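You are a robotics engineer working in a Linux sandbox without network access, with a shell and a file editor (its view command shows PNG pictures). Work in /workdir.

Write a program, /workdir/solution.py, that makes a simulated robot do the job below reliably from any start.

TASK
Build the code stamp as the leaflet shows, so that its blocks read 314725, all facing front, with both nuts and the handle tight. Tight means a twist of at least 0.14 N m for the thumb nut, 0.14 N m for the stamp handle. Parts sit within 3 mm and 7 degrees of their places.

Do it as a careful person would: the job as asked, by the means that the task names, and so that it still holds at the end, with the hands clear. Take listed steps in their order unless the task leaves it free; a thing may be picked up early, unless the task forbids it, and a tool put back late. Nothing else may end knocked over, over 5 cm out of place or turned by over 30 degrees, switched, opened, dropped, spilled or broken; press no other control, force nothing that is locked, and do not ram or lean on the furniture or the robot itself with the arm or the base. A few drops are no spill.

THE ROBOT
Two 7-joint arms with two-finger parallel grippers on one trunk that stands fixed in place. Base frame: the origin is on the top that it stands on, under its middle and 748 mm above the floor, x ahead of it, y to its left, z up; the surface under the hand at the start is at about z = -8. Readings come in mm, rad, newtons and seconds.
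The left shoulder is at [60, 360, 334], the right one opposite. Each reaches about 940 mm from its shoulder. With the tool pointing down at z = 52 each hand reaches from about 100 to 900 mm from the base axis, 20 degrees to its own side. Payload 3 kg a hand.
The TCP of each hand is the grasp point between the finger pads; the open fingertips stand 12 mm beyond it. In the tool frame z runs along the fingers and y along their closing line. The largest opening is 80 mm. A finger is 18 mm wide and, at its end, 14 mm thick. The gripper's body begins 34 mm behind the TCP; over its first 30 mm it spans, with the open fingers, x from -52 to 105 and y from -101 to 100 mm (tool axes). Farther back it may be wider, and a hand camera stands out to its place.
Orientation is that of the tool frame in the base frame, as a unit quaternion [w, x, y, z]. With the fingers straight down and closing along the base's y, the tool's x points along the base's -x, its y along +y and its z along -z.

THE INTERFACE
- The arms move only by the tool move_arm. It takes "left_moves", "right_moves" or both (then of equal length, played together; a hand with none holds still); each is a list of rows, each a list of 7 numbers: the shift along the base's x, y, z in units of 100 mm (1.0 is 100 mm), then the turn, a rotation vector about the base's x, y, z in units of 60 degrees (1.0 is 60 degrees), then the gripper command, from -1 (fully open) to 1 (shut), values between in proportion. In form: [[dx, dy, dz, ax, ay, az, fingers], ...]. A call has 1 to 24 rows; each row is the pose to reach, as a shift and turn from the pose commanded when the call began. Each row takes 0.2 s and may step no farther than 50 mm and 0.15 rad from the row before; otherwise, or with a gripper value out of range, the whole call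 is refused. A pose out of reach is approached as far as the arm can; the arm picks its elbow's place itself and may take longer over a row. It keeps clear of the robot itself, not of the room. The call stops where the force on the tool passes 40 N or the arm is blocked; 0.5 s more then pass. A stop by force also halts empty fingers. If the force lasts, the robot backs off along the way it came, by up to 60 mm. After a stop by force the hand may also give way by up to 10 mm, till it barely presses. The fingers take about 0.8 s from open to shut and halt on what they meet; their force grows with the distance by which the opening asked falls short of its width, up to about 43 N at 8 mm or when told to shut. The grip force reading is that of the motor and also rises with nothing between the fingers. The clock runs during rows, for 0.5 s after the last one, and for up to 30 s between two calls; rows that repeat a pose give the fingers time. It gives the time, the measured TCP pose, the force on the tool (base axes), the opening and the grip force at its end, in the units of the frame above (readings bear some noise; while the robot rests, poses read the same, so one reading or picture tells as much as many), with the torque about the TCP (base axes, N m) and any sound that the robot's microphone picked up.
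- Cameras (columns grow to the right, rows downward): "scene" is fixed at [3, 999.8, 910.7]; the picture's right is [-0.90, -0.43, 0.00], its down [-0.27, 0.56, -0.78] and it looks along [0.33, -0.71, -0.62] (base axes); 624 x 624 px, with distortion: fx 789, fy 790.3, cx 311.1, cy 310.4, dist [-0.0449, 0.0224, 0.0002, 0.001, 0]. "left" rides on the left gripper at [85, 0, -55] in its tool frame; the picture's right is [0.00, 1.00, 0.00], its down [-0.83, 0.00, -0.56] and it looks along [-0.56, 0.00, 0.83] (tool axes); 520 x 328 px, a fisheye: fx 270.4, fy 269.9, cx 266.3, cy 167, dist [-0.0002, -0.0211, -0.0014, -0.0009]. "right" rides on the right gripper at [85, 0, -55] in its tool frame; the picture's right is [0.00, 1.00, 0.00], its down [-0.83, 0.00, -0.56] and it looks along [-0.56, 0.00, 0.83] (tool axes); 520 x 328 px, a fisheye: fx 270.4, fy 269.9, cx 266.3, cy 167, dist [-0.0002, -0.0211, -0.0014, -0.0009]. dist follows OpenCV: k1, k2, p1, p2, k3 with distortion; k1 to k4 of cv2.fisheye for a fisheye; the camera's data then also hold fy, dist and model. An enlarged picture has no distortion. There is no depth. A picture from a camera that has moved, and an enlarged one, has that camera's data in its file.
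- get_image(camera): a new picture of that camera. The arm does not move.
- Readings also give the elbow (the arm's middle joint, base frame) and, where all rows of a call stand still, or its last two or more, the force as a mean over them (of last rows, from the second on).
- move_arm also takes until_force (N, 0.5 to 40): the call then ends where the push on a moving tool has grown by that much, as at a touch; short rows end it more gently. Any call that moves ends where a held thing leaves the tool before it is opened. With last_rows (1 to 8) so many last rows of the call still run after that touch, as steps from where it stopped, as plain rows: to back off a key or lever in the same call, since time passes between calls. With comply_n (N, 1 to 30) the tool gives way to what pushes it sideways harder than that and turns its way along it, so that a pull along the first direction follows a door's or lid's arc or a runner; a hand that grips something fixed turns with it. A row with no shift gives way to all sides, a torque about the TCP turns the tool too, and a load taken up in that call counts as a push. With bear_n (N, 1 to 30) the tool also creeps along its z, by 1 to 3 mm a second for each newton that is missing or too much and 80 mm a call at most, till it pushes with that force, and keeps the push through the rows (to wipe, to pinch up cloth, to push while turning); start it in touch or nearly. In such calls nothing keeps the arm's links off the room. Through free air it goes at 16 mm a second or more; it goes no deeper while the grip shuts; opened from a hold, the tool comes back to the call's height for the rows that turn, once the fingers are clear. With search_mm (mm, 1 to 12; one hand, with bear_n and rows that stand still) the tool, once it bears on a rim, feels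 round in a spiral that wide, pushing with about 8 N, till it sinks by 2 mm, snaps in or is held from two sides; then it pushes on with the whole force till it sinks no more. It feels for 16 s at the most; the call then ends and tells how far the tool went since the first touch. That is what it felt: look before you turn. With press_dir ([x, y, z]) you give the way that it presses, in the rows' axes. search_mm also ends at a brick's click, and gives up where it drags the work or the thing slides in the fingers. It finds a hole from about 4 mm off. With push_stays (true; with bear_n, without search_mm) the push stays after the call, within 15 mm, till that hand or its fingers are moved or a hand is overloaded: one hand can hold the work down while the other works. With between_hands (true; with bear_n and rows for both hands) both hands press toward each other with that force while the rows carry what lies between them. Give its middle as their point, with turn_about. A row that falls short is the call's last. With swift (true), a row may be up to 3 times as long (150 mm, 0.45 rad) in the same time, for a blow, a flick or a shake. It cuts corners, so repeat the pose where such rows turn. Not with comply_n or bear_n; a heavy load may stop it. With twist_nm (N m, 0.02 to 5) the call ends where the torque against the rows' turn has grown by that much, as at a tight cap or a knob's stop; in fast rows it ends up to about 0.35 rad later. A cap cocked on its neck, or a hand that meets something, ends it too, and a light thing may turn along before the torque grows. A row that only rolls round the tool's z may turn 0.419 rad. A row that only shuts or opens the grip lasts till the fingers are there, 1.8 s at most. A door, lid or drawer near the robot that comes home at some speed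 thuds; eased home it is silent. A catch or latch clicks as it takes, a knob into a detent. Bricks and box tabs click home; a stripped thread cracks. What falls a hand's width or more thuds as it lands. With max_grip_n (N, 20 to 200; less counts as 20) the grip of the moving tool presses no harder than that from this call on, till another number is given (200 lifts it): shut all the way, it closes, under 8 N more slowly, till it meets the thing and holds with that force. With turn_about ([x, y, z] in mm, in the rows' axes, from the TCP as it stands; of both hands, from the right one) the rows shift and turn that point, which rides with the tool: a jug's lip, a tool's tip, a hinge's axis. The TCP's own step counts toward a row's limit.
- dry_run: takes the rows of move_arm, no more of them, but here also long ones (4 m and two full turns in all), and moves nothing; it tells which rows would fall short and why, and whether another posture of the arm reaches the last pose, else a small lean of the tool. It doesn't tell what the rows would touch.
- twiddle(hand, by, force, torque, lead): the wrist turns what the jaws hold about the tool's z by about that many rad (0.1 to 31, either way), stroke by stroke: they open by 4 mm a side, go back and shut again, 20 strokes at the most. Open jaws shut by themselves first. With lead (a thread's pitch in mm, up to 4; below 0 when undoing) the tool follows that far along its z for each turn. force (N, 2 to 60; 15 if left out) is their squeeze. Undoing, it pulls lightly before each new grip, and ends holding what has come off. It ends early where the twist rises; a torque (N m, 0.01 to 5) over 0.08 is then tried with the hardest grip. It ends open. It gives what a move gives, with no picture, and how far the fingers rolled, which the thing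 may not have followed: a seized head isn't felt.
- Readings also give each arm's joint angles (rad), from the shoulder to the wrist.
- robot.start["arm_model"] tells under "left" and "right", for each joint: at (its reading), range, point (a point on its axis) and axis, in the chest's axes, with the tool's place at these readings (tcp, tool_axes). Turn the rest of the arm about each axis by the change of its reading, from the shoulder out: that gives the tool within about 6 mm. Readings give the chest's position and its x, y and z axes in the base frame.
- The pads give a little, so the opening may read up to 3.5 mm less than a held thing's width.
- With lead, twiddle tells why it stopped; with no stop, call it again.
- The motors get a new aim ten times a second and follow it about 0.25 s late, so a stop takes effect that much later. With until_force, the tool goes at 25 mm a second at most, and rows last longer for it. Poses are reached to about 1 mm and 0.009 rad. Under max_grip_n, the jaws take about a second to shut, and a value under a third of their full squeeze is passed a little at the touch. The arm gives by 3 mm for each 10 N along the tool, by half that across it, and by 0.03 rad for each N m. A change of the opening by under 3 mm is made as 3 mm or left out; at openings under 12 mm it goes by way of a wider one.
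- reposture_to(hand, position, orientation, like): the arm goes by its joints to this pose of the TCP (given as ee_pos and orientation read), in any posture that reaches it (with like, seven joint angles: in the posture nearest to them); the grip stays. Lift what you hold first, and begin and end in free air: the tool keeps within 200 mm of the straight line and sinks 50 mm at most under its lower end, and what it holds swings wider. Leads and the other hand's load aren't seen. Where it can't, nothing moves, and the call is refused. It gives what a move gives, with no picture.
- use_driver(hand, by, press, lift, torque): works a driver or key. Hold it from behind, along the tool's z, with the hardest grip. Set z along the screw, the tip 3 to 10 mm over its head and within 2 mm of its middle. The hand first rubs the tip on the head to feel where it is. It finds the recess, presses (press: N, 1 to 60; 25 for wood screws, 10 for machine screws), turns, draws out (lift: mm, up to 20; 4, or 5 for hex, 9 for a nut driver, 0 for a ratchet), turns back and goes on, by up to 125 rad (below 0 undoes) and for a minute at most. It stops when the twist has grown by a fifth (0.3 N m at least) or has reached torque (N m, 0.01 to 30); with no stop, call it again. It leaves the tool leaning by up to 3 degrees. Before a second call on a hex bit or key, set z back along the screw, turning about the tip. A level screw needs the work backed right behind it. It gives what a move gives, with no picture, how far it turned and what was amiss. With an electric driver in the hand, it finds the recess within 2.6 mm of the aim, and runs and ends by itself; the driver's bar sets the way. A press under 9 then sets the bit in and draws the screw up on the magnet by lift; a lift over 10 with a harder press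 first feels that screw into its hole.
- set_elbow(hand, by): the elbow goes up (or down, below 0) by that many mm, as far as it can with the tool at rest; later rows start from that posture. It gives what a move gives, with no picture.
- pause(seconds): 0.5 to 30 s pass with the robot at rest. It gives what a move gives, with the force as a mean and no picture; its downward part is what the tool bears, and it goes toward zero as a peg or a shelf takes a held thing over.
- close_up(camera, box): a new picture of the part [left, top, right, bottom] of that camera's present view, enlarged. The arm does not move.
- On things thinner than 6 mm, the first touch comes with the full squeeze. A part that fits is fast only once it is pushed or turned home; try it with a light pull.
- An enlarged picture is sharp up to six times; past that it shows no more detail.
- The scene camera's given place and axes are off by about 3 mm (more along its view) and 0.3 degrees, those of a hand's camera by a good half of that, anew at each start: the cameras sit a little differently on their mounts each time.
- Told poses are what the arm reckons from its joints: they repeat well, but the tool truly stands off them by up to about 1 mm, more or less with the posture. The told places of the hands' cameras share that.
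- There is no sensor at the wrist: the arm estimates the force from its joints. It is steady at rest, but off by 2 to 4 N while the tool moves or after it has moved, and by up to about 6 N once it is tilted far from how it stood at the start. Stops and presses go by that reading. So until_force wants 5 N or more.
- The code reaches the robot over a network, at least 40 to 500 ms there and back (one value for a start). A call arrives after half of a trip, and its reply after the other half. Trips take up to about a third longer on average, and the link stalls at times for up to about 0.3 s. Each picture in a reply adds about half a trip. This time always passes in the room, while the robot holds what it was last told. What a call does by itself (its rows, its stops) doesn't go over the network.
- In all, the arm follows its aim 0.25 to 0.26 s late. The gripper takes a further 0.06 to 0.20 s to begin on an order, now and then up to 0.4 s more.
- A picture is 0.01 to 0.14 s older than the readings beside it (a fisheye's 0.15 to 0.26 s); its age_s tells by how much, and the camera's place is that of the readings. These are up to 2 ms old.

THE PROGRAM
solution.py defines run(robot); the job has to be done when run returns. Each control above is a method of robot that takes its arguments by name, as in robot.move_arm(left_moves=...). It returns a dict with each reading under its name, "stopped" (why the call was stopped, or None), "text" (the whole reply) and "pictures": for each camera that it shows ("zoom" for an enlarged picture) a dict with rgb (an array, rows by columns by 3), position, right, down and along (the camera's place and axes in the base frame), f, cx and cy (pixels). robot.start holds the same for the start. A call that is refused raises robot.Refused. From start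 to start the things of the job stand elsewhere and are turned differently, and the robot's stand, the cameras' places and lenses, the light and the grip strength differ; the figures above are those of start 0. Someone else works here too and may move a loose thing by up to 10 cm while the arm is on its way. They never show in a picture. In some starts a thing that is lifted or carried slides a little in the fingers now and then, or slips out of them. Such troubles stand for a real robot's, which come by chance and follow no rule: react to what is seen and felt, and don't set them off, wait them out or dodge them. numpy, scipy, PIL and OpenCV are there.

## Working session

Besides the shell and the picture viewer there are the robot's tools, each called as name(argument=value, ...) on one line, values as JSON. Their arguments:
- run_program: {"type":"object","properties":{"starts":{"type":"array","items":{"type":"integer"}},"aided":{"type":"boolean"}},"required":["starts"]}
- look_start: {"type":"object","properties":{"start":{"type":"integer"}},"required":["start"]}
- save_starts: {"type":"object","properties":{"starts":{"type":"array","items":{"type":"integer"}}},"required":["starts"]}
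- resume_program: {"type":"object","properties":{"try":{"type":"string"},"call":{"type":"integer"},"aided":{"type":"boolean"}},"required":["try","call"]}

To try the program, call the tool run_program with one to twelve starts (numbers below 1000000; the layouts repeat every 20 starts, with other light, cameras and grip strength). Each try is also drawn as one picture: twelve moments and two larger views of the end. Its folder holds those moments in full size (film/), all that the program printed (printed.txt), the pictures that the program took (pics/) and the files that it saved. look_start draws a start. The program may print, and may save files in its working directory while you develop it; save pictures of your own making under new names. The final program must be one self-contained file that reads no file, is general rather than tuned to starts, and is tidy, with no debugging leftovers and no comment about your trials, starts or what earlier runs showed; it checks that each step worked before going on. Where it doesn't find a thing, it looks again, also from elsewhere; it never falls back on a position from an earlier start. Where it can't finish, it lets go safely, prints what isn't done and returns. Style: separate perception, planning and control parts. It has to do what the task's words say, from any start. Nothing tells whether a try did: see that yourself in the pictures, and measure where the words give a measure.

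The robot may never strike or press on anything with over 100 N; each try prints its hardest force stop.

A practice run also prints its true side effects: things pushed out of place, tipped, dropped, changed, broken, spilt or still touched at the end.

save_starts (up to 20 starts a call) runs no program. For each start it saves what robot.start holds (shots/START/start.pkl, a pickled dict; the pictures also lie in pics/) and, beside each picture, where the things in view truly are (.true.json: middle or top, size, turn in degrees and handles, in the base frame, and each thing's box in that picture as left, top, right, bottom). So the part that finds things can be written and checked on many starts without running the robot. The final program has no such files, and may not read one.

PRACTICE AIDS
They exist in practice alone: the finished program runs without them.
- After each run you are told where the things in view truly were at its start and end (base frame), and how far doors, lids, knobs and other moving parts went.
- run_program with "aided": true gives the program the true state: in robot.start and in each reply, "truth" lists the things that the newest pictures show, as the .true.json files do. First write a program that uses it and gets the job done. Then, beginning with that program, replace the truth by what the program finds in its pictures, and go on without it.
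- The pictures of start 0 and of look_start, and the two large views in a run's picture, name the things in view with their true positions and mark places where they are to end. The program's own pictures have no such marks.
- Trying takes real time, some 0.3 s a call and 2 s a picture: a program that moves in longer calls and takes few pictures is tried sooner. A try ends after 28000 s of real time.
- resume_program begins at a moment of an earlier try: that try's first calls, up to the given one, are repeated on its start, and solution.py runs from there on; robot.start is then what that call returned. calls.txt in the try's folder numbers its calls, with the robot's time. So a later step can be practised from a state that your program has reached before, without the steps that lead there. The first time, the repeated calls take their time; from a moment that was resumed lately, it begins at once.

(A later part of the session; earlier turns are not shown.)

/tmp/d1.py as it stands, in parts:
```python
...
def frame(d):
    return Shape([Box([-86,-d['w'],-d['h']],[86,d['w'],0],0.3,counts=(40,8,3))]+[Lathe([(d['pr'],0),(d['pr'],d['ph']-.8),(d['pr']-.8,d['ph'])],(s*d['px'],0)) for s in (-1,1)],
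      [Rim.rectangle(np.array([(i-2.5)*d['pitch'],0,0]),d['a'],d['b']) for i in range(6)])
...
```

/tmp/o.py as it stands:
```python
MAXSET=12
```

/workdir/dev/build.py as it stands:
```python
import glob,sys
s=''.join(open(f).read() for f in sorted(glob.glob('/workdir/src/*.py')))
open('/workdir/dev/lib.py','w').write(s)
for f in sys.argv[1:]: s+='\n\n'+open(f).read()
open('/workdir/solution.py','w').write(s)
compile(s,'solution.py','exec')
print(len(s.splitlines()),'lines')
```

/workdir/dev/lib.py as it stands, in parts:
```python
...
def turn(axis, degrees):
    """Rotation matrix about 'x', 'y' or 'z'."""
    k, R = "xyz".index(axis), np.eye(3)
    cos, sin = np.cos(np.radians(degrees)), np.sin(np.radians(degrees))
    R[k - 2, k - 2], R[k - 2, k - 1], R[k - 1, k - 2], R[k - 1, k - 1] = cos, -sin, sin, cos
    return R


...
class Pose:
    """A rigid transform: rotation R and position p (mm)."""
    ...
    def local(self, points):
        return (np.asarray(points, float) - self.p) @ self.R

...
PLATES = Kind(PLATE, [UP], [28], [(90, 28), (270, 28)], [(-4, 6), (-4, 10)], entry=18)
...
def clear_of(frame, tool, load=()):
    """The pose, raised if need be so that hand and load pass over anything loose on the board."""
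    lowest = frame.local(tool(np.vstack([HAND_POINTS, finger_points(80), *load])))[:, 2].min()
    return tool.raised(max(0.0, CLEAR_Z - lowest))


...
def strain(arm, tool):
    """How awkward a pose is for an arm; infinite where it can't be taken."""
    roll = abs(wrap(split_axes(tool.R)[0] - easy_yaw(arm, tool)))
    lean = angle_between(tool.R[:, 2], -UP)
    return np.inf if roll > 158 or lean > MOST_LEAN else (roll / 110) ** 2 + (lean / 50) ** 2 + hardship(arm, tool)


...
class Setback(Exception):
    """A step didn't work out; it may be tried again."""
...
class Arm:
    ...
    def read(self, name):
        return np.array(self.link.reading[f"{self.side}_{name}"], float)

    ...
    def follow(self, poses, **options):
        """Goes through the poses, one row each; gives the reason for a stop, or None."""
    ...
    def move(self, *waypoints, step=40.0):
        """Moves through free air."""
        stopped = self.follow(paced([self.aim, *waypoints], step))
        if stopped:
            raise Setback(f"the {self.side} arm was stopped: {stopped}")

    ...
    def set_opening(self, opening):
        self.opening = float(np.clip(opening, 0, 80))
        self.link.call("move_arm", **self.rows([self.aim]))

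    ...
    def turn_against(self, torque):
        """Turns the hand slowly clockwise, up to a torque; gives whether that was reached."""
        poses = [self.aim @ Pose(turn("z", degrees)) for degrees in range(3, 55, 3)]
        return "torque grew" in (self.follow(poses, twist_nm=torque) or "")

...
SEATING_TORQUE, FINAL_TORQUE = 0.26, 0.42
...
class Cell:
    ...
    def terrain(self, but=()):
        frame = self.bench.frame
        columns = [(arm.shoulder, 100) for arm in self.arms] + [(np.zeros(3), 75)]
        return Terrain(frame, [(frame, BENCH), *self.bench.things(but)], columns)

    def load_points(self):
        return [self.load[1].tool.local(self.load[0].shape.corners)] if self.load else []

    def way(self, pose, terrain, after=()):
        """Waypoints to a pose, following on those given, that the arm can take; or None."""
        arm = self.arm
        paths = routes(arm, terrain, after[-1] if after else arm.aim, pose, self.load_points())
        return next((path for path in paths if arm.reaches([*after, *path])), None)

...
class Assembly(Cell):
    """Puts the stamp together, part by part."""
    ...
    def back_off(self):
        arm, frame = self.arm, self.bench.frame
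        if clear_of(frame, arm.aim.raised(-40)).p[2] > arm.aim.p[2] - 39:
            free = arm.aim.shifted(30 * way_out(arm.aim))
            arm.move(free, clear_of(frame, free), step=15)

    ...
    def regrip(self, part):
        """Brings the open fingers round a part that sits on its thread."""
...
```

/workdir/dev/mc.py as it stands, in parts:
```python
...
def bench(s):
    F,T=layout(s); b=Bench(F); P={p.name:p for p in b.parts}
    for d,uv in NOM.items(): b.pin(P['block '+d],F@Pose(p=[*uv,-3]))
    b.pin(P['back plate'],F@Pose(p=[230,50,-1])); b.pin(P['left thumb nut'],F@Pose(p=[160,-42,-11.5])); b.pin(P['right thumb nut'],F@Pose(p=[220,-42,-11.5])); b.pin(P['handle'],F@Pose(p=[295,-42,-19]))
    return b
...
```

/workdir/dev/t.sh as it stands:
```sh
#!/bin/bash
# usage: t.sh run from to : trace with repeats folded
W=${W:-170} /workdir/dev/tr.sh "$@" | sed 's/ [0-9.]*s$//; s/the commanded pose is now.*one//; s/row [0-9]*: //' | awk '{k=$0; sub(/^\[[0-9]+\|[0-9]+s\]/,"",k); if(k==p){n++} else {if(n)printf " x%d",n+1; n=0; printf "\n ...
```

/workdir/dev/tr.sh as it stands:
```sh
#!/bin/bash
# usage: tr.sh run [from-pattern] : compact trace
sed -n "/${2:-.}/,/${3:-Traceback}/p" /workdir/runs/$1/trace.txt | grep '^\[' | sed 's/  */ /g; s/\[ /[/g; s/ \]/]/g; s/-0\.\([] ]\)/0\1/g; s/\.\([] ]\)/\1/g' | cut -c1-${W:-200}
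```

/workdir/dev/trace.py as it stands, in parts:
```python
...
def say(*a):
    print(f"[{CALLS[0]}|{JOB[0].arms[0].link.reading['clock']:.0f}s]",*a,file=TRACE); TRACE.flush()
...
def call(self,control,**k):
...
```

run_program(starts=[81,82,83,86,87,89,90,91,95,97])

```text
start 81: the program ran to its end; ended at 1380 s after 698 calls; force stops 0; side effects: none; picture: runs/040_start81/film.png
truly, at the start (base frame, mm): number one block middle [402.0, 236.0, 28.0], turned -99.0 degrees; number two block middle [341.0, 297.0, 28.0], turned -99.0 degrees; number three block middle [385.0, 137.0, 28.0], turned -99.0 degrees; number four block middle [324.0, 198.0, 28.0], turned -99.0 degrees; number five block middle [410.0, 285.0, 28.0], turned -99.0 degrees; number seven block middle [316.0, 149.0, 28.0], turned -99.0 degrees; back plate middle [352.0, -242.0, 31.0], turned -99.0 degrees; thumb nut middle [275.0, -159.0, 19.0], turned -99.0 degrees; thumb nut middle [265.0, -218.0, 19.0], turned -99.0 degrees; stamp handle middle [301.0, -305.0, 28.0], turned 3.0 degrees; leaflet middle [636.0, -57.0, 132.0], turned -99.0 degrees; number zero block middle [393.0, 187.0, 28.0], turned -99.0 degrees; number six block middle [333.0, 248.0, 28.0], turned -99.0 degrees; red t-shirt middle [510.0, 480.0, 36.0], its own corners (two of the hem, then the upper outer ends) [[444.0, 497.0, 5.0], [503.0, 481.0, 5.0], [529.0, 385.0, 7.0], [464.0, 551.0, 5.0]], the middle of its top edge [607.0, 440.0, 5.0], 19% lying open; returns basket middle [517.0, 470.0, 32.0], turned -99.0 degrees; stamp frame middle [341.0, -7.0, 40.0], turned -99.0 degrees
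truly, at the end (base frame, mm): number one block middle [345.0, 23.0, 30.0], turned -99.0 degrees; number two block middle [336.0, -37.0, 30.0], turned -99.0 degrees; number three block middle [348.0, 43.0, 30.0], turned -99.0 degrees; number four block middle [343.0, 3.0, 30.0], turned -99.0 degrees; number five block middle [333.0, -57.0, 30.0], turned -100.0 degrees; number seven block middle [339.0, -16.0, 30.0], turned -99.0 degrees; back plate middle [342.0, -7.0, 55.0], turned -99.0 degrees; thumb nut middle [329.0, -80.0, 61.0], turned 83.0 degrees; thumb nut middle [352.0, 66.0, 61.0], turned 149.0 degrees; stamp handle middle [341.0, -7.0, 89.0], turned 144.0 degrees
Trying to install the block 5: the right arm was stopped: stopped in row 9 (right hand): the held thing left the tool; the commanded pose is now the measured one
The stamp is built and reads 314725.

start 82: the program ran to its end; ended at 1404 s after 606 calls; force stops 0; side effects: none; picture: runs/040_start82/film.png
truly, at the start (base frame, mm): number one block middle [335.0, 179.0, 18.0], turned -92.0 degrees; number two block middle [268.0, 232.0, 18.0], turned -92.0 degrees; number three block middle [331.0, 79.0, 18.0], turned -92.0 degrees; number four block middle [263.0, 132.0, 18.0], turned -92.0 degrees; number five block middle [338.0, 229.0, 18.0], turned -92.0 degrees; number seven block middle [261.0, 82.0, 18.0], turned -92.0 degrees; back plate middle [345.0, -302.0, 22.0], turned -92.0 degrees; thumb nut middle [258.0, -228.0, 10.0], turned -92.0 degrees; thumb nut middle [269.0, -308.0, 10.0], turned 93.0 degrees; stamp handle middle [252.0, -363.0, 38.0], turned -92.0 degrees; number zero block middle [333.0, 129.0, 18.0], turned -92.0 degrees;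 leaflet middle [604.0, -83.0, 123.0], turned -92.0 degrees; red t-shirt middle [413.0, 434.0, 27.0], its own corners (two of the hem, then the upper outer ends) [[346.0, 444.0, -5.0], [406.0, 435.0, -4.0], [443.0, 343.0, -3.0], [359.0, 499.0, -5.0]], the middle of its top edge [514.0, 406.0, -4.0], 19% lying open; number six block middle [265.0, 182.0, 18.0], turned -92.0 degrees; returns basket middle [421.0, 426.0, 23.0], turned -92.0 degrees; stamp kit board middle [335.0, -71.0, 4.0], turned -92.0 degrees
truly, at the end (base frame, mm): number one block middle [306.0, -40.0, 20.0], turned -92.0 degrees; number two block middle [304.0, -100.0, 20.0], turned -92.0 degrees; number three block middle [306.0, -20.0, 20.0], turned -92.0 degrees; number four block middle [305.0, -60.0, 20.0], turned -92.0 degrees; number five block middle [303.0, -120.0, 20.0], turned -92.0 degrees; number seven block middle [304.0, -80.0, 20.0], turned -92.0 degrees; back plate middle [305.0, -70.0, 45.0], turned -92.0 degrees; thumb nut middle [302.0, -143.0, 51.0], turned 25.0 degrees; thumb nut middle [307.0, 4.0, 51.0], turned -42.0 degrees; stamp handle middle [305.0, -70.0, 80.0], turned -28.0 degrees
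The stamp is built and reads 314725.

start 83: the program ran to its end; ended at 1335 s after 614 calls; force stops 0; side effects: none; picture: runs/040_start83/film.png
truly, at the start (base frame, mm): number one block middle [392.0, 309.0, 19.0], turned -101.0 degrees; number two block middle [333.0, 372.0, 19.0], turned -101.0 degrees; number three block middle [373.0, 211.0, 19.0], turned -101.0 degrees; number four block middle [314.0, 274.0, 19.0], turned -101.0 degrees; number five block middle [402.0, 358.0, 19.0], turned -101.0 degrees; number seven block middle [304.0, 225.0, 19.0], turned -101.0 degrees; back plate middle [329.0, -167.0, 22.0], turned -101.0 degrees; thumb nut middle [254.0, -81.0, 10.0], turned -101.0 degrees; thumb nut middle [243.0, -140.0, 10.0], turned -101.0 degrees; stamp handle middle [246.0, -223.0, 19.0], turned -101.0 degrees; leaflet middle [613.0, 11.0, 123.0], turned -101.0 degrees; red t-shirt middle [507.0, 550.0, 27.0], its own corners (two of the hem, then the upper outer ends) [[442.0, 570.0, -4.0], [501.0, 551.0, -4.0], [523.0, 455.0, -2.0], [463.0, 622.0, -4.0]], the middle of its top edge [603.0, 507.0, -4.0], 19% lying open; returns basket middle [514.0, 540.0, 23.0], turned -101.0 degrees; number zero block middle [383.0, 260.0, 19.0], turned -101.0 degrees; number six block middle [324.0, 323.0, 19.0], turned -101.0 degrees; stamp kit board middle [354.0, 62.0, 5.0], turned -101.0 degrees
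truly, at the end (base frame, mm): number one block middle [330.0, 98.0, 21.0], turned -101.0 degrees; number two block middle [319.0, 38.0, 21.0], turned -101.0 degrees; number three block middle [334.0, 117.0, 21.0], turned -101.0 degrees; number four block middle [326.0, 78.0, 21.0], turned -101.0 degrees; number five block middle [315.0, 19.0, 21.0], turned -101.0 degrees; number seven block middle [322.0, 59.0, 21.0], turned -101.0 degrees; back plate middle [325.0, 69.0, 46.0], turned -101.0 degrees; thumb nut middle [338.0, 141.0, 52.0], turned 130.0 degrees; thumb nut middle [311.0, -5.0, 52.0], turned 104.0 degrees; stamp handle middle [325.0, 69.0, 80.0], turned -97.0 degrees
The stamp is built and reads 314725.

start 86: the program ran to its end; ended at 1487 s after 755 calls; force stops 0; side effects: none; picture: runs/040_start86/film.png
truly, at the start (base frame, mm): number one block middle [314.0, 232.0, 24.0], turned -90.0 degrees; number two block middle [244.0, 281.0, 24.0], turned -90.0 degrees; number three block middle [314.0, 132.0, 24.0], turned -90.0 degrees; number four block middle [244.0, 181.0, 24.0], turned -90.0 degrees; number five block middle [314.0, 282.0, 24.0], turned -90.0 degrees; number seven block middle [244.0, 131.0, 24.0], turned -90.0 degrees; back plate middle [345.0, -248.0, 27.0], turned -90.0 degrees; thumb nut middle [255.0, -179.0, 15.0], turned -90.0 degrees; thumb nut middle [259.0, -225.0, 15.0], turned 26.0 degrees; stamp handle middle [275.0, -330.0, 24.0], turned 64.0 degrees; number zero block middle [314.0, 182.0, 24.0], turned -90.0 degrees; red t-shirt middle [379.0, 490.0, 32.0], its own corners (two of the hem, then the upper outer ends) [[312.0, 496.0, 1.0], [373.0, 490.0, 1.0], [414.0, 400.0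, 3.0], [322.0, 552.0, 1.0]], the middle of its top edge [482.0, 467.0, 1.0], 19% lying open; leaflet middle [590.0, -37.0, 128.0], turned -89.0 degrees; number six block middle [244.0, 231.0, 24.0], turned -90.0 degrees; returns basket middle [388.0, 482.0, 28.0], turned -90.0 degrees; stamp kit board middle [324.0, -18.0, 10.0], turned -90.0 degrees
truly, at the end (base frame, mm): number one block middle [294.0, 12.0, 26.0], turned -90.0 degrees; number two block middle [294.0, -48.0, 25.0], turned -90.0 degrees; number three block middle [294.0, 32.0, 26.0], turned -89.0 degrees; number four block middle [294.0, -8.0, 26.0], turned -90.0 degrees; number five block middle [294.0, -68.0, 26.0], turned -90.0 degrees; number seven block middle [294.0, -28.0, 26.0], turned -90.0 degrees; back plate middle [294.0, -18.0, 51.0], turned -89.0 degrees; thumb nut middle [295.0, -92.0, 57.0], turned 53.0 degrees; thumb nut middle [294.0, 56.0, 57.0], turned -92.0 degrees; stamp handle middle [294.0, -18.0, 85.0], turned -31.0 degrees
Trying to install the block 5: the right arm was stopped: stopped in row 16 (right hand): the held thing left the tool; the commanded pose is now the measured one
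Trying to install the handle: the left arm was stopped: stopped in row 7 (left hand): the held thing left the tool; the commanded pose is now the measured one
The stamp is built and reads 314725.

start 87: the program ran to its end; ended at 1428 s after 682 calls; force stops 0; side effects: none; picture: runs/040_start87/film.png
truly, at the start (base frame, mm): number one block middle [315.0, 337.0, 24.0], turned -98.0 degrees; number two block middle [253.0, 397.0, 24.0], turned -98.0 degrees; number three block middle [301.0, 238.0, 24.0], turned -98.0 degrees; number four block middle [239.0, 298.0, 24.0], turned -98.0 degrees; number five block middle [322.0, 387.0, 24.0], turned -98.0 degrees; number seven block middle [232.0, 248.0, 24.0], turned -98.0 degrees; back plate middle [277.0, -142.0, 28.0], turned -98.0 degrees; thumb nut middle [198.0, -60.0, 16.0], turned -98.0 degrees; thumb nut middle [190.0, -119.0, 16.0], turned -98.0 degrees; stamp handle middle [179.0, -194.0, 44.0], turned -98.0 degrees; leaflet middle [557.0, 50.0, 129.0], turned -98.0 degrees; red t-shirt middle [417.0, 584.0, 33.0], its own corners (two of the hem, then the upper outer ends) [[352.0, 600.0, 2.0], [411.0, 585.0, 2.0], [439.0, 490.0, 3.0], [370.0, 653.0, 1.0]], the middle of its top edge [515.0, 546.0, 2.0], 19% lying open; returns basket middle [425.0, 574.0, 29.0], turned -98.0 degrees; number zero block middle [308.0, 288.0, 24.0], turned -98.0 degrees; number six block middle [246.0, 347.0, 24.0], turned -98.0 degrees; stamp kit board middle [290.0, 88.0, 10.0], turned -98.0 degrees
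truly, at the end (base frame, mm): number one block middle [264.0, 123.0, 26.0], turned -98.0 degrees; number two block middle [256.0, 63.0, 26.0], turned -98.0 degrees; number three block middle [267.0, 143.0, 26.0], turned -98.0 degrees; number four block middle [262.0, 103.0, 26.0], turned -97.0 degrees; number five block middle [254.0, 43.0, 26.0], turned -98.0 degrees; number seven block middle [259.0, 83.0, 26.0], turned -97.0 degrees; back plate middle [261.0, 93.0, 52.0], turned -98.0 degrees; thumb nut middle [270.0, 166.0, 58.0], turned 137.0 degrees; thumb nut middle [250.0, 19.0, 58.0], turned 65.0 degrees; stamp handle middle [261.0, 93.0, 86.0], turned -148.0 degrees
The stamp is built and reads 314725.

start 89: the program ran to its end; ended at 1464 s after 641 calls; force stops 0; side effects: none; picture: runs/040_start89/film.png
truly, at the start (base frame, mm): number one block middle [341.0, 336.0, 20.0], turned -103.0 degrees; number two block middle [285.0, 401.0, 20.0], turned -103.0 degrees; number three block middle [318.0, 239.0, 20.0], turned -103.0 degrees; number four block middle [262.0, 304.0, 20.0], turned -103.0 degrees; number five block middle [353.0, 385.0, 20.0], turned -103.0 degrees; number seven block middle [250.0, 255.0, 20.0], turned -103.0 degrees; back plate middle [259.0, -138.0, 23.0], turned -103.0 degrees; thumb nut middle [188.0, -49.0, 11.0], turned -103.0 degrees; thumb nut middle [174.0, -107.0, 11.0], turned -103.0 degrees; stamp handle middle [157.0, -180.0, 39.0], turned -103.0 degrees; leaflet middle [555.0, 28.0, 124.0], turned -103.0 degrees; number zero block middle [330.0, 287.0, 20.0], turned -103.0 degrees; number six block middle [273.0, 352.0, 20.0], turned -103.0 degrees; red t-shirt middle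 [466.0, 572.0, 28.0], its own corners (two of the hem, then the upper outer ends) [[401.0, 594.0, -3.0], [459.0, 574.0, -3.0], [478.0, 476.0, -1.0], [425.0, 646.0, -3.0]], the middle of its top edge [560.0, 525.0, -3.0], 19% lying open; returns basket middle [472.0, 562.0, 24.0], turned -103.0 degrees; stamp kit board middle [293.0, 91.0, 6.0], turned -103.0 degrees
truly, at the end (base frame, mm): number one block middle [271.0, 126.0, 22.0], turned -103.0 degrees; number two block middle [257.0, 68.0, 22.0], turned -104.0 degrees; number three block middle [275.0, 146.0, 22.0], turned -104.0 degrees; number four block middle [266.0, 107.0, 22.0], turned -103.0 degrees; number five block middle [252.0, 49.0, 22.0], turned -103.0 degrees; number seven block middle [262.0, 87.0, 22.0], turned -103.0 degrees; back plate middle [264.0, 97.0, 47.0], turned -103.0 degrees; thumb nut middle [281.0, 169.0, 53.0], turned 134.0 degrees; thumb nut middle [247.0, 25.0, 53.0], turned 103.0 degrees; stamp handle middle [264.0, 97.0, 81.0], turned -117.0 degrees
The stamp is built and reads 314725.

start 90: the program ran to its end; ended at 1323 s after 626 calls; force stops 0; side effects: none; picture: runs/040_start90/film.png
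truly, at the start (base frame, mm): number one block middle [325.0, 313.0, 20.0], turned -87.0 degrees; number two block middle [253.0, 360.0, 20.0], turned -87.0 degrees; number three block middle [329.0, 213.0, 20.0], turned -87.0 degrees; number four block middle [257.0, 260.0, 20.0], turned -87.0 degrees; number five block middle [323.0, 363.0, 20.0], turned -87.0 degrees; number seven block middle [260.0, 210.0, 20.0], turned -87.0 degrees; back plate middle [376.0, -165.0, 24.0], turned -87.0 degrees; thumb nut middle [283.0, -99.0, 12.0], turned -87.0 degrees; thumb nut middle [286.0, -159.0, 12.0], turned -87.0 degrees; stamp handle middle [289.0, -234.0, 40.0], turned -87.0 degrees; leaflet middle [616.0, 76.0, 125.0], turned -87.0 degrees; number zero block middle [327.0, 263.0, 20.0], turned -87.0 degrees; red t-shirt middle [380.0, 574.0, 29.0], its own corners (two of the hem, then the upper outer ends) [[312.0, 577.0, -3.0], [373.0, 574.0, -2.0], [418.0, 485.0, -1.0], [320.0, 634.0, -3.0]], the middle of its top edge [483.0, 555.0, -2.0], 19% lying open; number six block middle [255.0, 310.0, 20.0], turned -87.0 degrees; returns basket middle [389.0, 566.0, 25.0], turned -87.0 degrees
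truly, at the end (base frame, mm): number one block middle [314.0, 92.0, 22.0], turned -87.0 degrees; number two block middle [318.0, 33.0, 22.0], turned -87.0 degrees; number three block middle [314.0, 113.0, 22.0], turned -87.0 degrees; number four block middle [315.0, 72.0, 22.0], turned -86.0 degrees; number five block middle [319.0, 13.0, 22.0], turned -87.0 degrees; number seven block middle [316.0, 53.0, 22.0], turned -87.0 degrees; back plate middle [316.0, 62.0, 47.0], turned -87.0 degrees; thumb nut middle [312.0, 137.0, 54.0], turned 168.0 degrees; thumb nut middle [320.0, -11.0, 53.0], turned 96.0 degrees; stamp handle middle [316.0, 62.0, 82.0], turned -84.0 degrees
The stamp is built and reads 314725.

start 91: the program ran to its end; ended at 1295 s after 648 calls; force stops 0; side effects: none; picture: runs/040_start91/film.png
truly, at the start (base frame, mm): number one block middle [359.0, 182.0, 27.0], turned -93.0 degrees; number two block middle [292.0, 236.0, 27.0], turned -93.0 degrees; number three block middle [354.0, 82.0, 27.0], turned -93.0 degrees; number four block middle [287.0, 136.0, 27.0], turned -93.0 degrees; number five block middle [363.0, 253.0, 27.0], turned 177.0 degrees; number seven block middle [284.0, 86.0, 27.0], turned -93.0 degrees; back plate middle [363.0, -299.0, 31.0], turned -93.0 degrees; thumb nut middle [277.0, -224.0, 19.0], turned -93.0 degrees; thumb nut middle [274.0, -284.0, 19.0], turned -93.0 degrees; stamp handle middle [270.0, -359.0, 47.0], turned -93.0 degrees; leaflet middle [625.0, -83.0, 132.0], turned -93.0 degrees; stamp kit board middle [356.0, -68.0, 13.0], turned -93.0 degrees; stamp frame middle [326.0, -66.0, 40.0], turned -93.0 degrees; number zero block middle [356.0, 132.0, 27.0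], turned -93.0 degrees; number six block middle [289.0, 186.0, 27.0], turned -93.0 degrees; red t-shirt middle [440.0, 437.0, 36.0], its own corners (two of the hem, then the upper outer ends) [[372.0, 447.0, 5.0], [433.0, 437.0, 5.0], [469.0, 345.0, 6.0], [386.0, 502.0, 4.0]], the middle of its top edge [540.0, 407.0, 5.0], 19% lying open
truly, at the end (base frame, mm): number one block middle [326.0, -36.0, 29.0], turned -92.0 degrees; number two block middle [324.0, -97.0, 29.0], turned -93.0 degrees; number three block middle [327.0, -17.0, 29.0], turned -93.0 degrees; number four block middle [326.0, -56.0, 29.0], turned -93.0 degrees; number five block middle [323.0, -117.0, 29.0], turned -93.0 degrees; number seven block middle [325.0, -76.0, 29.0], turned -93.0 degrees; back plate middle [326.0, -66.0, 55.0], turned -93.0 degrees; thumb nut middle [329.0, 8.0, 61.0], turned 150.0 degrees; thumb nut middle [322.0, -140.0, 61.0], turned 108.0 degrees; stamp handle middle [326.0, -66.0, 89.0], turned -81.0 degrees
Trying to install the back plate: the left arm was stopped: stopped in row 12 (left hand): the held thing left the tool; the commanded pose is now the measured one
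The stamp is built and reads 314725.

start 95: the program ran to its end; ended at 1447 s after 622 calls; force stops 0; side effects: none; picture: runs/040_start95/film.png
truly, at the start (base frame, mm): number one block middle [386.0, 321.0, 23.0], turned -101.0 degrees; number two block middle [326.0, 383.0, 23.0], turned -101.0 degrees; number three block middle [367.0, 223.0, 23.0], turned -101.0 degrees; number four block middle [307.0, 285.0, 23.0], turned -101.0 degrees; number five block middle [395.0, 370.0, 23.0], turned -101.0 degrees; number seven block middle [298.0, 236.0, 23.0], turned -101.0 degrees; back plate middle [325.0, -156.0, 26.0], turned -101.0 degrees; thumb nut middle [249.0, -70.0, 14.0], turned -101.0 degrees; thumb nut middle [238.0, -129.0, 14.0], turned -101.0 degrees; stamp handle middle [281.0, -205.0, 23.0], turned -12.0 degrees; red t-shirt middle [499.0, 562.0, 31.0], its own corners (two of the hem, then the upper outer ends) [[434.0, 581.0, 0.0], [493.0, 563.0, 0.0], [516.0, 467.0, 2.0], [455.0, 634.0, 0.0]], the middle of its top edge [595.0, 520.0, 0.0], 19% lying open; leaflet middle [613.0, 23.0, 127.0], turned -101.0 degrees; returns basket middle [506.0, 552.0, 27.0], turned -101.0 degrees; number zero block middle [376.0, 272.0, 23.0], turned -101.0 degrees; number six block middle [317.0, 334.0, 23.0], turned -101.0 degrees
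truly, at the end (base frame, mm): number one block middle [324.0, 108.0, 25.0], turned -100.0 degrees; number two block middle [313.0, 49.0, 25.0], turned -101.0 degrees; number three block middle [328.0, 128.0, 25.0], turned -101.0 degrees; number four block middle [321.0, 89.0, 25.0], turned -101.0 degrees; number five block middle [309.0, 30.0, 25.0], turned -101.0 degrees; number seven block middle [317.0, 69.0, 25.0], turned -101.0 degrees; back plate middle [318.0, 79.0, 50.0], turned -101.0 degrees; thumb nut middle [332.0, 152.0, 56.0], turned 147.0 degrees; thumb nut middle [305.0, 6.0, 56.0], turned 49.0 degrees; stamp handle middle [318.0, 79.0, 84.0], turned -51.0 degrees
The stamp is built and reads 314725.

start 97: the program ran to its end; ended at 1368 s after 582 calls; force stops 0; side effects: none; picture: runs/040_start97/film.png
truly, at the start (base frame, mm): number one block middle [304.0, 256.0, 27.0], turned -83.0 degrees; number two block middle [228.0, 298.0, 27.0], turned -83.0 degrees; number three block middle [316.0, 157.0, 27.0], turned -83.0 degrees; number four block middle [240.0, 198.0, 27.0], turned -83.0 degrees; number five block middle [298.0, 306.0, 27.0], turned -83.0 degrees; number seven block middle [246.0, 149.0, 27.0], turned -83.0 degrees; back plate middle [391.0, -217.0, 30.0], turned -83.0 degrees; thumb nut middle [293.0, -158.0, 18.0], turned -83.0 degrees; thumb nut middle [306.0, -201.0, 18.0], turned -175.0 degrees; stamp handle middle [310.0, -292.0, 46.0], turned -83.0 degrees; leaflet middle [611.0, 42.0, 131.0], turned -83.0 degrees; number zero block middle [310.0, 207.0, 27.0], turned -83.0 degrees; red t-shirt middle [339.0, 521.0, 35.0], its own corners (two of the hem, then the upper outer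 ends) [[271.0, 519.0, 4.0], [332.0, 520.0, 4.0], [383.0, 435.0, 6.0], [275.0, 576.0, 4.0]], the middle of its top edge [443.0, 510.0, 4.0], 19% lying open; stamp kit board middle [344.0, 9.0, 13.0], turned -83.0 degrees; returns basket middle [348.0, 514.0, 31.0], turned -83.0 degrees; stamp frame middle [314.0, 6.0, 39.0], turned -83.0 degrees
truly, at the end (base frame, mm): number one block middle [310.0, 36.0, 29.0], turned -83.0 degrees; number two block middle [318.0, -24.0, 28.0], turned -83.0 degrees; number three block middle [307.0, 55.0, 29.0], turned -82.0 degrees; number four block middle [313.0, 16.0, 29.0], turned -83.0 degrees; number five block middle [320.0, -44.0, 28.0], turned -82.0 degrees; number seven block middle [315.0, -4.0, 29.0], turned -83.0 degrees; back plate middle [314.0, 5.0, 54.0], turned -83.0 degrees; thumb nut middle [304.0, 80.0, 60.0], turned -170.0 degrees; thumb nut middle [323.0, -67.0, 60.0], turned -36.0 degrees; stamp handle middle [314.0, 5.0, 88.0], turned -119.0 degrees
The stamp is built and reads 314725.
```

```bash
cd /workdir && ls runs | tail -12 && cp -r src /tmp/src_040 && mkdir -p bak && cp -r src bak/src_040 && ls runs/040_start81 && grep -h -c . runs/040_*/trace.txt | xargs && grep -H "SETBACK\|ODD\|  read\|dry" runs/040_*/trace.txt | sed 's/runs.040_start//; s/.trace.txt//' | grep -v "set_elbow" | cut -c1-170 | head -60
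```

```text
036_start69
039_start69
040_start81
040_start82
040_start83
040_start86
040_start87
040_start89
040_start90
040_start91
040_start95
040_start97
calls.txt
film
film.png
lens.pkl
log.pkl
pics
printed.txt
solution.py
states.pkl
trace.txt
189 165 165 198 177 176 167 176 166 160
81:[296|410s] SETBACK the right arm was stopped: stopped in row 9 (right hand): the held thing left the tool; the commanded pose is now the measured one
81:[532|999s]   dry row 8: joint 7 at its end (1 is at the shoulder)
81:[533|999s]   dry row 8: joint 7 at its end (1 is at the shoulder)
82:[428|836s]   dry row 8: joint 2, 7 at its end (1 is at the shoulder)
82:[429|836s]   dry row 8: joint 7 at its end (1 is at the shoulder)
83:[305|465s]    read 1 True 0.66
86:[304|428s] ODD move_arm {'heard': 'thud'}
86:[304|428s] SETBACK the right arm was stopped: stopped in row 16 (right hand): the held thing left the tool; the commanded pose is now the measured one
86:[648|1236s] SETBACK the left arm was stopped: stopped in row 7 (left hand): the held thing left the tool; the commanded pose is now the measured one
87:[199|311s]    read 4 True 0.68
89:[464|991s]   dry row 8: joint 2, 7 at its end (1 is at the shoulder)
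89:[465|991s]   dry row 8: joint 7 at its end (1 is at the shoulder)
91:[318|437s]    read 2 True 0.68
91:[350|481s] ODD move_arm {'heard': 'thud'}
91:[350|481s] SETBACK the left arm was stopped: stopped in row 12 (left hand): the held thing left the tool; the commanded pose is now the measured one
91:[522|990s]   dry row 8: joint 2, 7 at its end (1 is at the shoulder)
91:[523|990s]   dry row 9: joint 2, 7 at its end (1 is at the shoulder)
```

View /workdir/runs/040_start86/film.png

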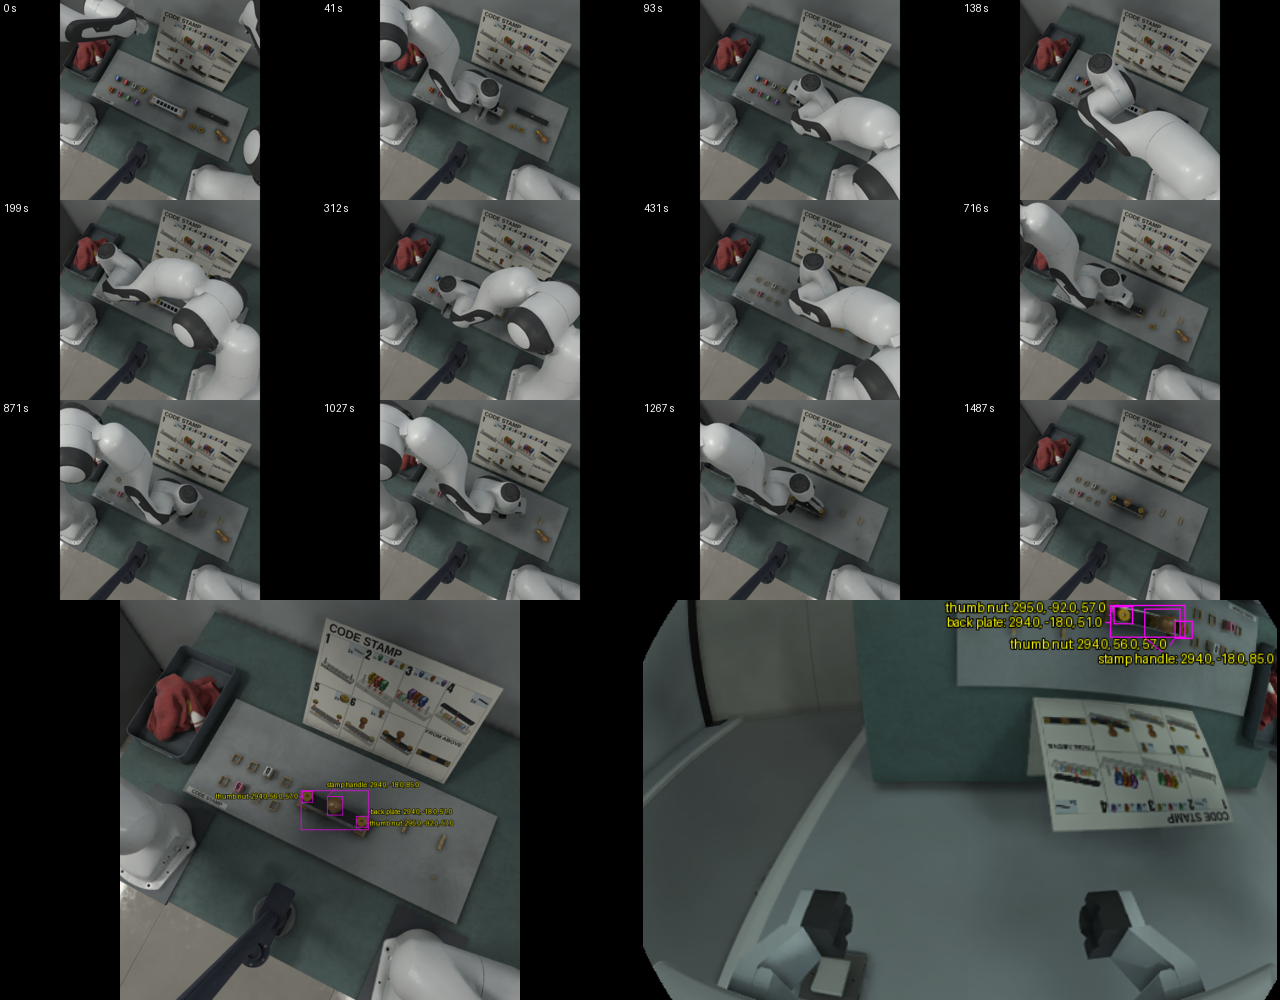

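```bash
cd /workdir && W=190 dev/t.sh 040_start86 "===== 8" | cut -c1-190
```

```text
[396|555s] ===== 8 install left thumb nut
[401|560s] survey #66 [207 -37] b nut[206 -37 -11]t1 b nut[162 -40 -14]t0 andle[313 -18 -2]t84
[409|572s] measure#68 left thumb nut [206.6 -36.1 -10.9][0 0.1 10.3] q0.90
[411|572s] plan left j[0.9 0.4] final=True cost0.2 w26+0 pick-95.0,[0 0 0] place-75.0,[0 0 0] target[-74 0 30.5][0 0 30]
[416|578s] remeasure#69 [206.8 -36.1 -11.3][0.2 0.4 10.3] d[-0.1 -0.2 -0.4] q0.96
[423|590s] measure_thread#70 q0.98
[423|590s] measure_seat #70 [0.1 -0.1 0][0 0 0]
[427|593s] measure_held#71 d[0 -0.1 0.1][-0.2 0 0] q0.92 gap25.5
[429|598s] feel short 8.7 [0.1 -0.2 8.7] F[-1.6 2.2 0.6] gap25.5 gf29.9
[432|600s] measure_on_axis#72 [-73.6 -0.2 37.6][0.1 0.2 29.9] q0.93
[433|654s] twiddle 15.1 None ['fingers rolled: 15.08', 'strokes: 6'] [-74.2 -0.8 40.4][179.9 -0.2 50.3] 40.7
[435|655s] measure_on_axis#73 [-74.1 -0.7 34.6][0.2 -0.2 29.9] q0.94
[436|716s] twiddle 15.1 None ['fingers rolled: 15.08', 'strokes: 6'] [-74.2 -0.2 37.5][178.9 0 86.3] 39.5
[438|717s] measure_on_axis#74 [-74 -0.6 32.7][0.5 -0.3 29.9] q0.90
[439|756s] twiddle 8.6 None ['fingers rolled: 8.622', 'strokes: 5'] [-74 -1.6 36.8][178.7 0.6 132] 39.9
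[441|758s] measure_on_axis#75 [-74.2 -0.8 31.4][0.6 -0.1 29.9] q0.94
[444|761s] remeasure#76 [-73.8 -1.3 31.1][0.5 0 29.9] d[-0.6 -0.4 -0.3] q0.96
[444|761s] ===== 9 install right thumb nut
[449|768s] untwist left [-0.2 -0.1 1.1] [0.5 0 0.4 2.5 0 0.7 -0.7]
[453|772s] survey #77 [162 -40] b nut[160 -41 -12]t1
[461|782s] measure#79 right thumb nut [160.9 -40 -11.4][-0.1 0 -43.6] q0.95
[463|782s] plan left j[0.6 0.6] final=True cost0.2 w26+0 pick-134.0,[0 0 0] place-150.0,[0 0 0] target[74 0 30.5][0 0 -60]
[468|788s] remeasure#80 [160.8 -40.4 -11.5][0.3 0.3 -43.6] d[-0.4 0.1 -0.1] q0.96
[475|799s] measure_thread#81 q1.00
[475|799s] measure_seat #81 [0.3 -0.4 0][0 0 0]
[479|802s] measure_held#82 d[0.6 -0.2 0.2][0 0.2 0] q0.86 gap24.7
[481|807s] feel short 8.7 [-0.5 -0.4 8.7] F[-1.8 0.6 1.1] gap24.7 gf30.0
[484|810s] measure_on_axis#83 [73.8 0.2 37.1][0 0.3 -59.6] q0.92
[485|871s] twiddle 15.1 None ['fingers rolled: 15.08', 'strokes: 7'] [73.7 -0.6 39.7][-179.5 0.8 155] 38.8
[487|872s] measure_on_axis#84 [73.8 -0.5 34.9][-0.2 0.5 -59.6] q0.94
[488|925s] twiddle 15.1 None ['fingers rolled: 15.08', 'strokes: 6'] [73.4 -0.1 37.3][179.4 0.2 10.5] 38.8
[490|926s] measure_on_axis#85 [73.9 -0.2 32.3][0.2 0.2 -59.6] q0.92
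[491|954s] twiddle 6.1 None ['fingers rolled: 6.109', 'strokes: 3'] [73.5 -0.5 35.9][179.5 0.4 20.6] 38.8
[493|956s] measure_on_axis#86 [73.9 -0.2 31.5][0.4 0.2 -59.6] q0.92
[496|959s] remeasure#87 [73.7 -0.3 31.3][0.5 0 -59.7] d[-0.1 0.2 -0.2] q0.97
[496|959s] ===== 10 tighten right thumb nut
[501|968s] untwist left [-0.1 -0.1 1] [0.8 0 0 2.5 0 0.7 -0.7]
[507|973s] remeasure#88 [73.9 -0.3 31.2][0.3 0.6 0] d[-0.3 0.1 -0.1] q0.97
[509|1008s] twiddle 8.8 None ['fingers rolled: 8.796', 'strokes: 4'] [72.9 -0.3 37.4][179.8 -0.3 20.9] 39.9
[513|1016s] move_arm 0 stopped in row 3 (left hand): the torque grew by the amount asked; the commanded pose [74.7 -0.4 38.1][-179.9 -0.1 162.4] 24.7
[514|1022s] move_arm 0 None [74.2 -0.3 38.3][-179.8 0.2 108.5] 25.1
[517|1024s] measure_on_axis#89 [74.6 -0.1 30.8][0.3 0.1 0] q0.96
[518|1026s] ===== 11 tighten left thumb nut
[524|1031s] remeasure#90 [-74.2 0.5 31.3][0.2 0.6 0] d[0.5 0.2 0.2] q0.97
[526|1071s] twiddle 8.8 None ['fingers rolled: 8.796', 'strokes: 4'] [-74.2 0.3 37.9][180 0.1 21.3] 38.8
[530|1078s] move_arm 0 stopped in row 2 (left hand): the torque grew by the amount asked; the commanded pose [-74 0.2 37.2][-180 0.1 163.7] 25.1
[531|1082s] move_arm 0 stopped in row 12 (left hand): the torque grew by the amount asked; the commanded pos [-74.2 0.5 37.2][-179.9 0.1 130.2] 24.7
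[534|1084s] measure_on_axis#91 [-73.9 -0.1 30.7][0.1 0.2 0] q0.97
[535|1087s] ===== 12 tighten right thumb nut
[539|1093s] untwist left [-0.1 0 1] [0.4 0 0.4 2.5 0 0.7 -0.7]
[545|1097s] remeasure#92 [74.1 -0.3 30.7][0.5 0.6 0.1] d[-0.3 -0.1 0] q0.93
[548|1102s] move_arm 0 stopped in row 4 (left hand): the torque grew by the amount asked; the commanded pose [73.9 0.2 37.7][180 -0.2 156.5] 24.7
[549|1105s] move_arm 0 stopped in row 12 (left hand): the torque grew by the amount asked; the commanded pos [73.6 0.1 37.8][-179.9 -0.4 126.4] 24.7
[552|1108s] measure_on_axis#93 [73.9 -0.1 30.7][0.2 0.2 0] q0.97
[553|1110s] ===== 13 install handle
[558|1116s] survey #94 [300 -17] andle[312 -17 -2]t84
[566|1126s] measure#96 handle [280.7 -1.3 -6][84 0.1 64.9] q0.73
[568|1126s] plan left j[0.7 0.6] final=False cost2.2 w36+0 pick-115.0,[0 -11 0] place-85.0,[0 -11 0] target[84.6 72 -6][83.9 0 94.9]
[573|1134s] remeasure#97 [280.7 -0.9 -4.8][84.3 -0.2 65.1] d[0.4 0.1 1.2] q0.88
[577|1137s] remeasure#98 [280.7 -0.9 -4.8][84.3 -0.1 65.1] d[0 0 0.1] q0.87
[584|1149s] measure_held#99 d[-0.8 -1.4 0.3][0 0 0.1] q0.80 gap34.6
[586|1154s] feel short 1.0 [0.1 -0.2 1] F[-1.1 0.8 1.3] gap34.6 gf29.5
[593|1162s] survey #100 [120 75] andle[120 75 -2]t84
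[601|1172s] measure#102 handle [85.2 73.6 -6.4][84.3 0 95.3] q0.72
[603|1172s] plan left j[0.5 0.6] final=False cost1.8 w36+0 pick-85.0,[0 49 0] place-90.0,[0 -35 0] target[-30 75 -19][0.1 0 90]
[608|1180s] remeasure#103 [85.4 72.9 -6][84 0.1 95.8] d[-0.6 -0.3 0.4] q0.79
[615|1193s] measure_held#104 d[0.1 0.5 0.5][-0.5 0.2 0] q0.73 gap34.6
[617|1199s] feel short 2.2 [0 -0.9 2] F[-1.2 1.2 1.4] gap34.6 gf30.0
[624|1209s] untwist left [-0.1 -0.1 0.9] [0.5 0 0.3 2.5 0 0.7 -0.7]
[628|1212s] survey #105 [-29 75] andle[-29 75 18]t0
[636|1221s] measure#107 handle [-27.5 74.2 -17.5][0.1 0 122] q0.91
[638|1221s] plan left j[0.3 0.5] final=True cost0.0 w36+0 pick-103.0,[0 0 0] place-105.0,[0 0 0] target[0 0 23][0 0 120]
[643|1228s] remeasure#108 [-27.8 74.3 -17.3][0.2 -0.3 122] d[0.1 0.3 0.2] q0.86
[648|1236s] move_arm 0 stopped in row 7 (left hand): the held thing left the tool; the commanded pose is now [17.4 17.5 118.8][179.7 -0.3 165.6] 0.0
[648|1236s] SETBACK the left arm was stopped: stopped in row 7 (left hand): the held thing left the tool; 
[654|1242s] survey #109 [17 18]
[662|1253s] measure#111 handle [-13.7 52.8 -11.4][29.1 0.1 -16.8] q0.85
[664|1253s] plan left j[0.2 0.7] final=False cost0.9 w36+0 pick-17.0,[0 -9 0] place-105.0,[0 20 0] target[-30 75 -19][-0.1 0 -105]
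[669|1268s] remeasure#112 [-13.8 53.5 -11.6][29.4 0.2 -16.6] d[0.7 0.1 -0.2] q0.85
[676|1280s] measure_held#113 d[0.1 -1.1 0.4][-0.5 0.1 0] q0.82 gap34.6
[678|1285s] feel short 2.3 [0 -0.4 2.3] F[-0.4 0.6 0.5] gap34.6 gf29.6
[685|1293s] survey #114 [-29 75] andle[-29 75 18]t0
[693|1302s] measure#116 handle [-30.1 75.3 -18][-0.1 0 -83.3] q0.84
[695|1302s] plan left j[0.3 0.5] final=True cost0.0 w36+0 pick-98.0,[0 0 0] place-105.0,[0 0 0] target[0 0 23][0 0 -90]
[700|1309s] remeasure#117 [-30.4 75.4 -17.4][-0.4 0.2 -83.2] d[0 0.3 0.6] q0.89
[707|1319s] measure_thread#118 q0.90
[707|1319s] measure_seat #118 [0.2 0.4 0][0 0 0]
[711|1323s] measure_held#119 d[0.1 0 -0.2][-0.1 -0.1 0] q0.76 gap34.6
[713|1328s] feel short 6.9 [0.2 0.6 6.9] F[-0.8 2.4 0.5] gap34.6 gf30.2
[716|1330s] measure_on_axis#120 [-0.6 -0.1 27.9][-0.1 0 -90.1] q0.78
[717|1386s] twiddle 15.1 None ['fingers rolled: 15.08', 'strokes: 6'] [-2.3 -1 82][180 -0.5 20.2] 54.0
[719|1387s] measure_on_axis#121 [-1.2 0 24.6][0.2 0 -90.1] q0.71
[720|1422s] twiddle 3.9 None ['fingers rolled: 3.892', 'strokes: 4'] [-1.9 -1.1 80.8][-179.9 0.2 159.3] 53.6
[722|1424s] measure_on_axis#122 [-1.4 0.4 24.2][-0.1 0 -90.1] q0.74
[723|1437s] twiddle 2.1 the twist at the wrist rose to the torque asked for ['fingers rolled: 0.035', 'strokes: 2'] [-1.2 0.1 81][-179.9 0 151.8] 52.8
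[725|1438s] measure_on_axis#123 [-1.4 0.2 24][-0.2 0.1 -90.1] q0.78
[728|1442s] remeasure#124 [-1.2 0.2 23.8][-0.4 0.1 -90.1] d[0 -0.2 -0.2] q0.89
[728|1442s] ===== 14 tighten handle
[732|1447s] untwist left [0.1 0 0.7] [0.8 0 0.1 2.5 0 0.7 -0.7]
[738|1452s] remeasure#125 [-1.4 0.1 24.1][0.1 0.4 0] d[0.1 1.4 0.3] q0.82
[742|1455s] remeasure#126 [0 0.1 24][0.1 0.3 0.1] d[0.1 0 -0.1] q0.81
[744|1470s] twiddle 8.8 the twist at the wrist rose to the torque asked for ['fingers rolled: 0.035', 'strokes: 2'] [-0.2 0.4 81.1][-179.8 0.2 151.3] 53.6
[747|1475s] move_arm 0 stopped in row 3 (left hand): the torque grew by the amount asked; the commanded pose [0.3 -0.2 80.7][179.7 0 158.2] 34.6
[748|1476s] move_arm 0 stopped in row 3 (left hand): the torque grew by the amount asked; the commanded pose [0 0 80.8][179.9 0.1 154.1] 34.6
[751|1479s] measure_on_axis#127 [0.1 0.1 24.2][0.1 0.3 0] q0.78
```

```bash
cd /workdir && cat > dev/stress.py <<'E'
# dev shim (after trace.py): lets parts fall on the way; measures undo torque at the end
DROPS=None; RNG=None; UNDO=True; NDROP=(3,.6,1,.7)
_pick=Assembly.pick
def pick(self,part,grip):
    global DROPS,RNG
    _pick(self,part,grip); b=self.bench; arm=self.arm
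    if DROPS is None:
        RNG=np.random.default_rng(int(abs(b.frame.p.sum())*1e4)); W=b.wanted
        DROPS=[W[i] for i in RNG.choice(6,NDROP[0],replace=False)]+[W[6]]*int(RNG.random()<NDROP[1])+[W[RNG.integers(7,9)]]*int(RNG.random()<NDROP[2])+[W[9]]*int(RNG.random()<NDROP[3])
    if part not in DROPS: return
    DROPS.remove(part); h=b.frame.local(arm.aim.p); t=self.terrain()
    for _ in range(40):
        xy=h+(part.place.p+[0,30,0]-h)*RNG.uniform()+RNG.normal(0,30,3)
        if not -95<xy[1]<130 or min(np.linalg.norm(xy[:2]-q) for q in ((-200,20),(-250,-50)))<40: continue
        lean=RNG.choice([-1,1])*RNG.uniform(20,50) if RNG.random()<.7 and part.kind is not PLATES else 0
        P=clear_of(b.frame,Pose(turn('z',RNG.normal(0,25))@arm.aim.R@turn('y',lean),b.frame(xy)),self.load_points())
        if strain(arm,P)<9 and (path:=self.way(P,t)):
            arm.move(*path,step=25); say('DROP',part.name,xy.round(),round(lean)); arm.set_opening(grip.width+20); arm.link.call('pause',seconds=1.)
            raise Setback('dev drop')
Assembly.pick=pick
_build2=Assembly.build
def build2(self):
    _build2(self)
    if not UNDO: return
    for part in self.bench.wanted[:6:-1]:
        try: self.regrip(part)
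        except Setback as e: say('UNDO',part.name,e); self.shunned=None; self.back_off(); continue
        arm=self.arm; op=arm.opening; arm.set_opening(0); arm.link.call('pause',seconds=.5); out=[arm.read('ft_torque')[2]]
        for k in range(7):
            arm.follow([arm.aim@Pose(turn('z',-1.5))]); out.append(arm.read('ft_torque')[2])
        say('UNDO',part.name,np.round(out,2),'gf',arm.read('finger_force'))
        arm.turn_against(FINAL_TORQUE); arm.set_opening(op)
        arm.follow([arm.aim@Pose(turn('z',-1.5))]); a=arm.read('ft_torque')[2]; arm.follow([arm.aim@Pose(turn('z',-1.5))]); say('UNDO free',a,arm.read('ft_torque')[2]); self.back_off()
Assembly.build=build2
E
printf "MAXSET=30\n" > /tmp/o.py; python3 dev/build.py dev/trace.py dev/stress.py /tmp/o.py
for r in 81 86 91; do grep -A3 SETBACK runs/040_start$r/trace.txt | grep "measure#" | head -1 | cut -c1-120; done; ls -la runs/040_start86/log.pkl
```

```text
2336 lines
[311|429s]   measure#53 block 5 [-220.7   39.4   -2.3][ 0.8 39.2 -6.9] q0.81 3.4s
[319|448s]   measure#53 block 5 [-66.3  61.9  -2.6][  0.   -0.1 179.8] q0.82 1.8s
[365|500s]   measure#61 back plate [ 70.5  54.  -10.8][ -0.2   0.  179.4] q0.86 3.4s
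-rw-r--r-- 1 agent agent 14207316 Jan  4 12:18 runs/040_start86/log.pkl
```

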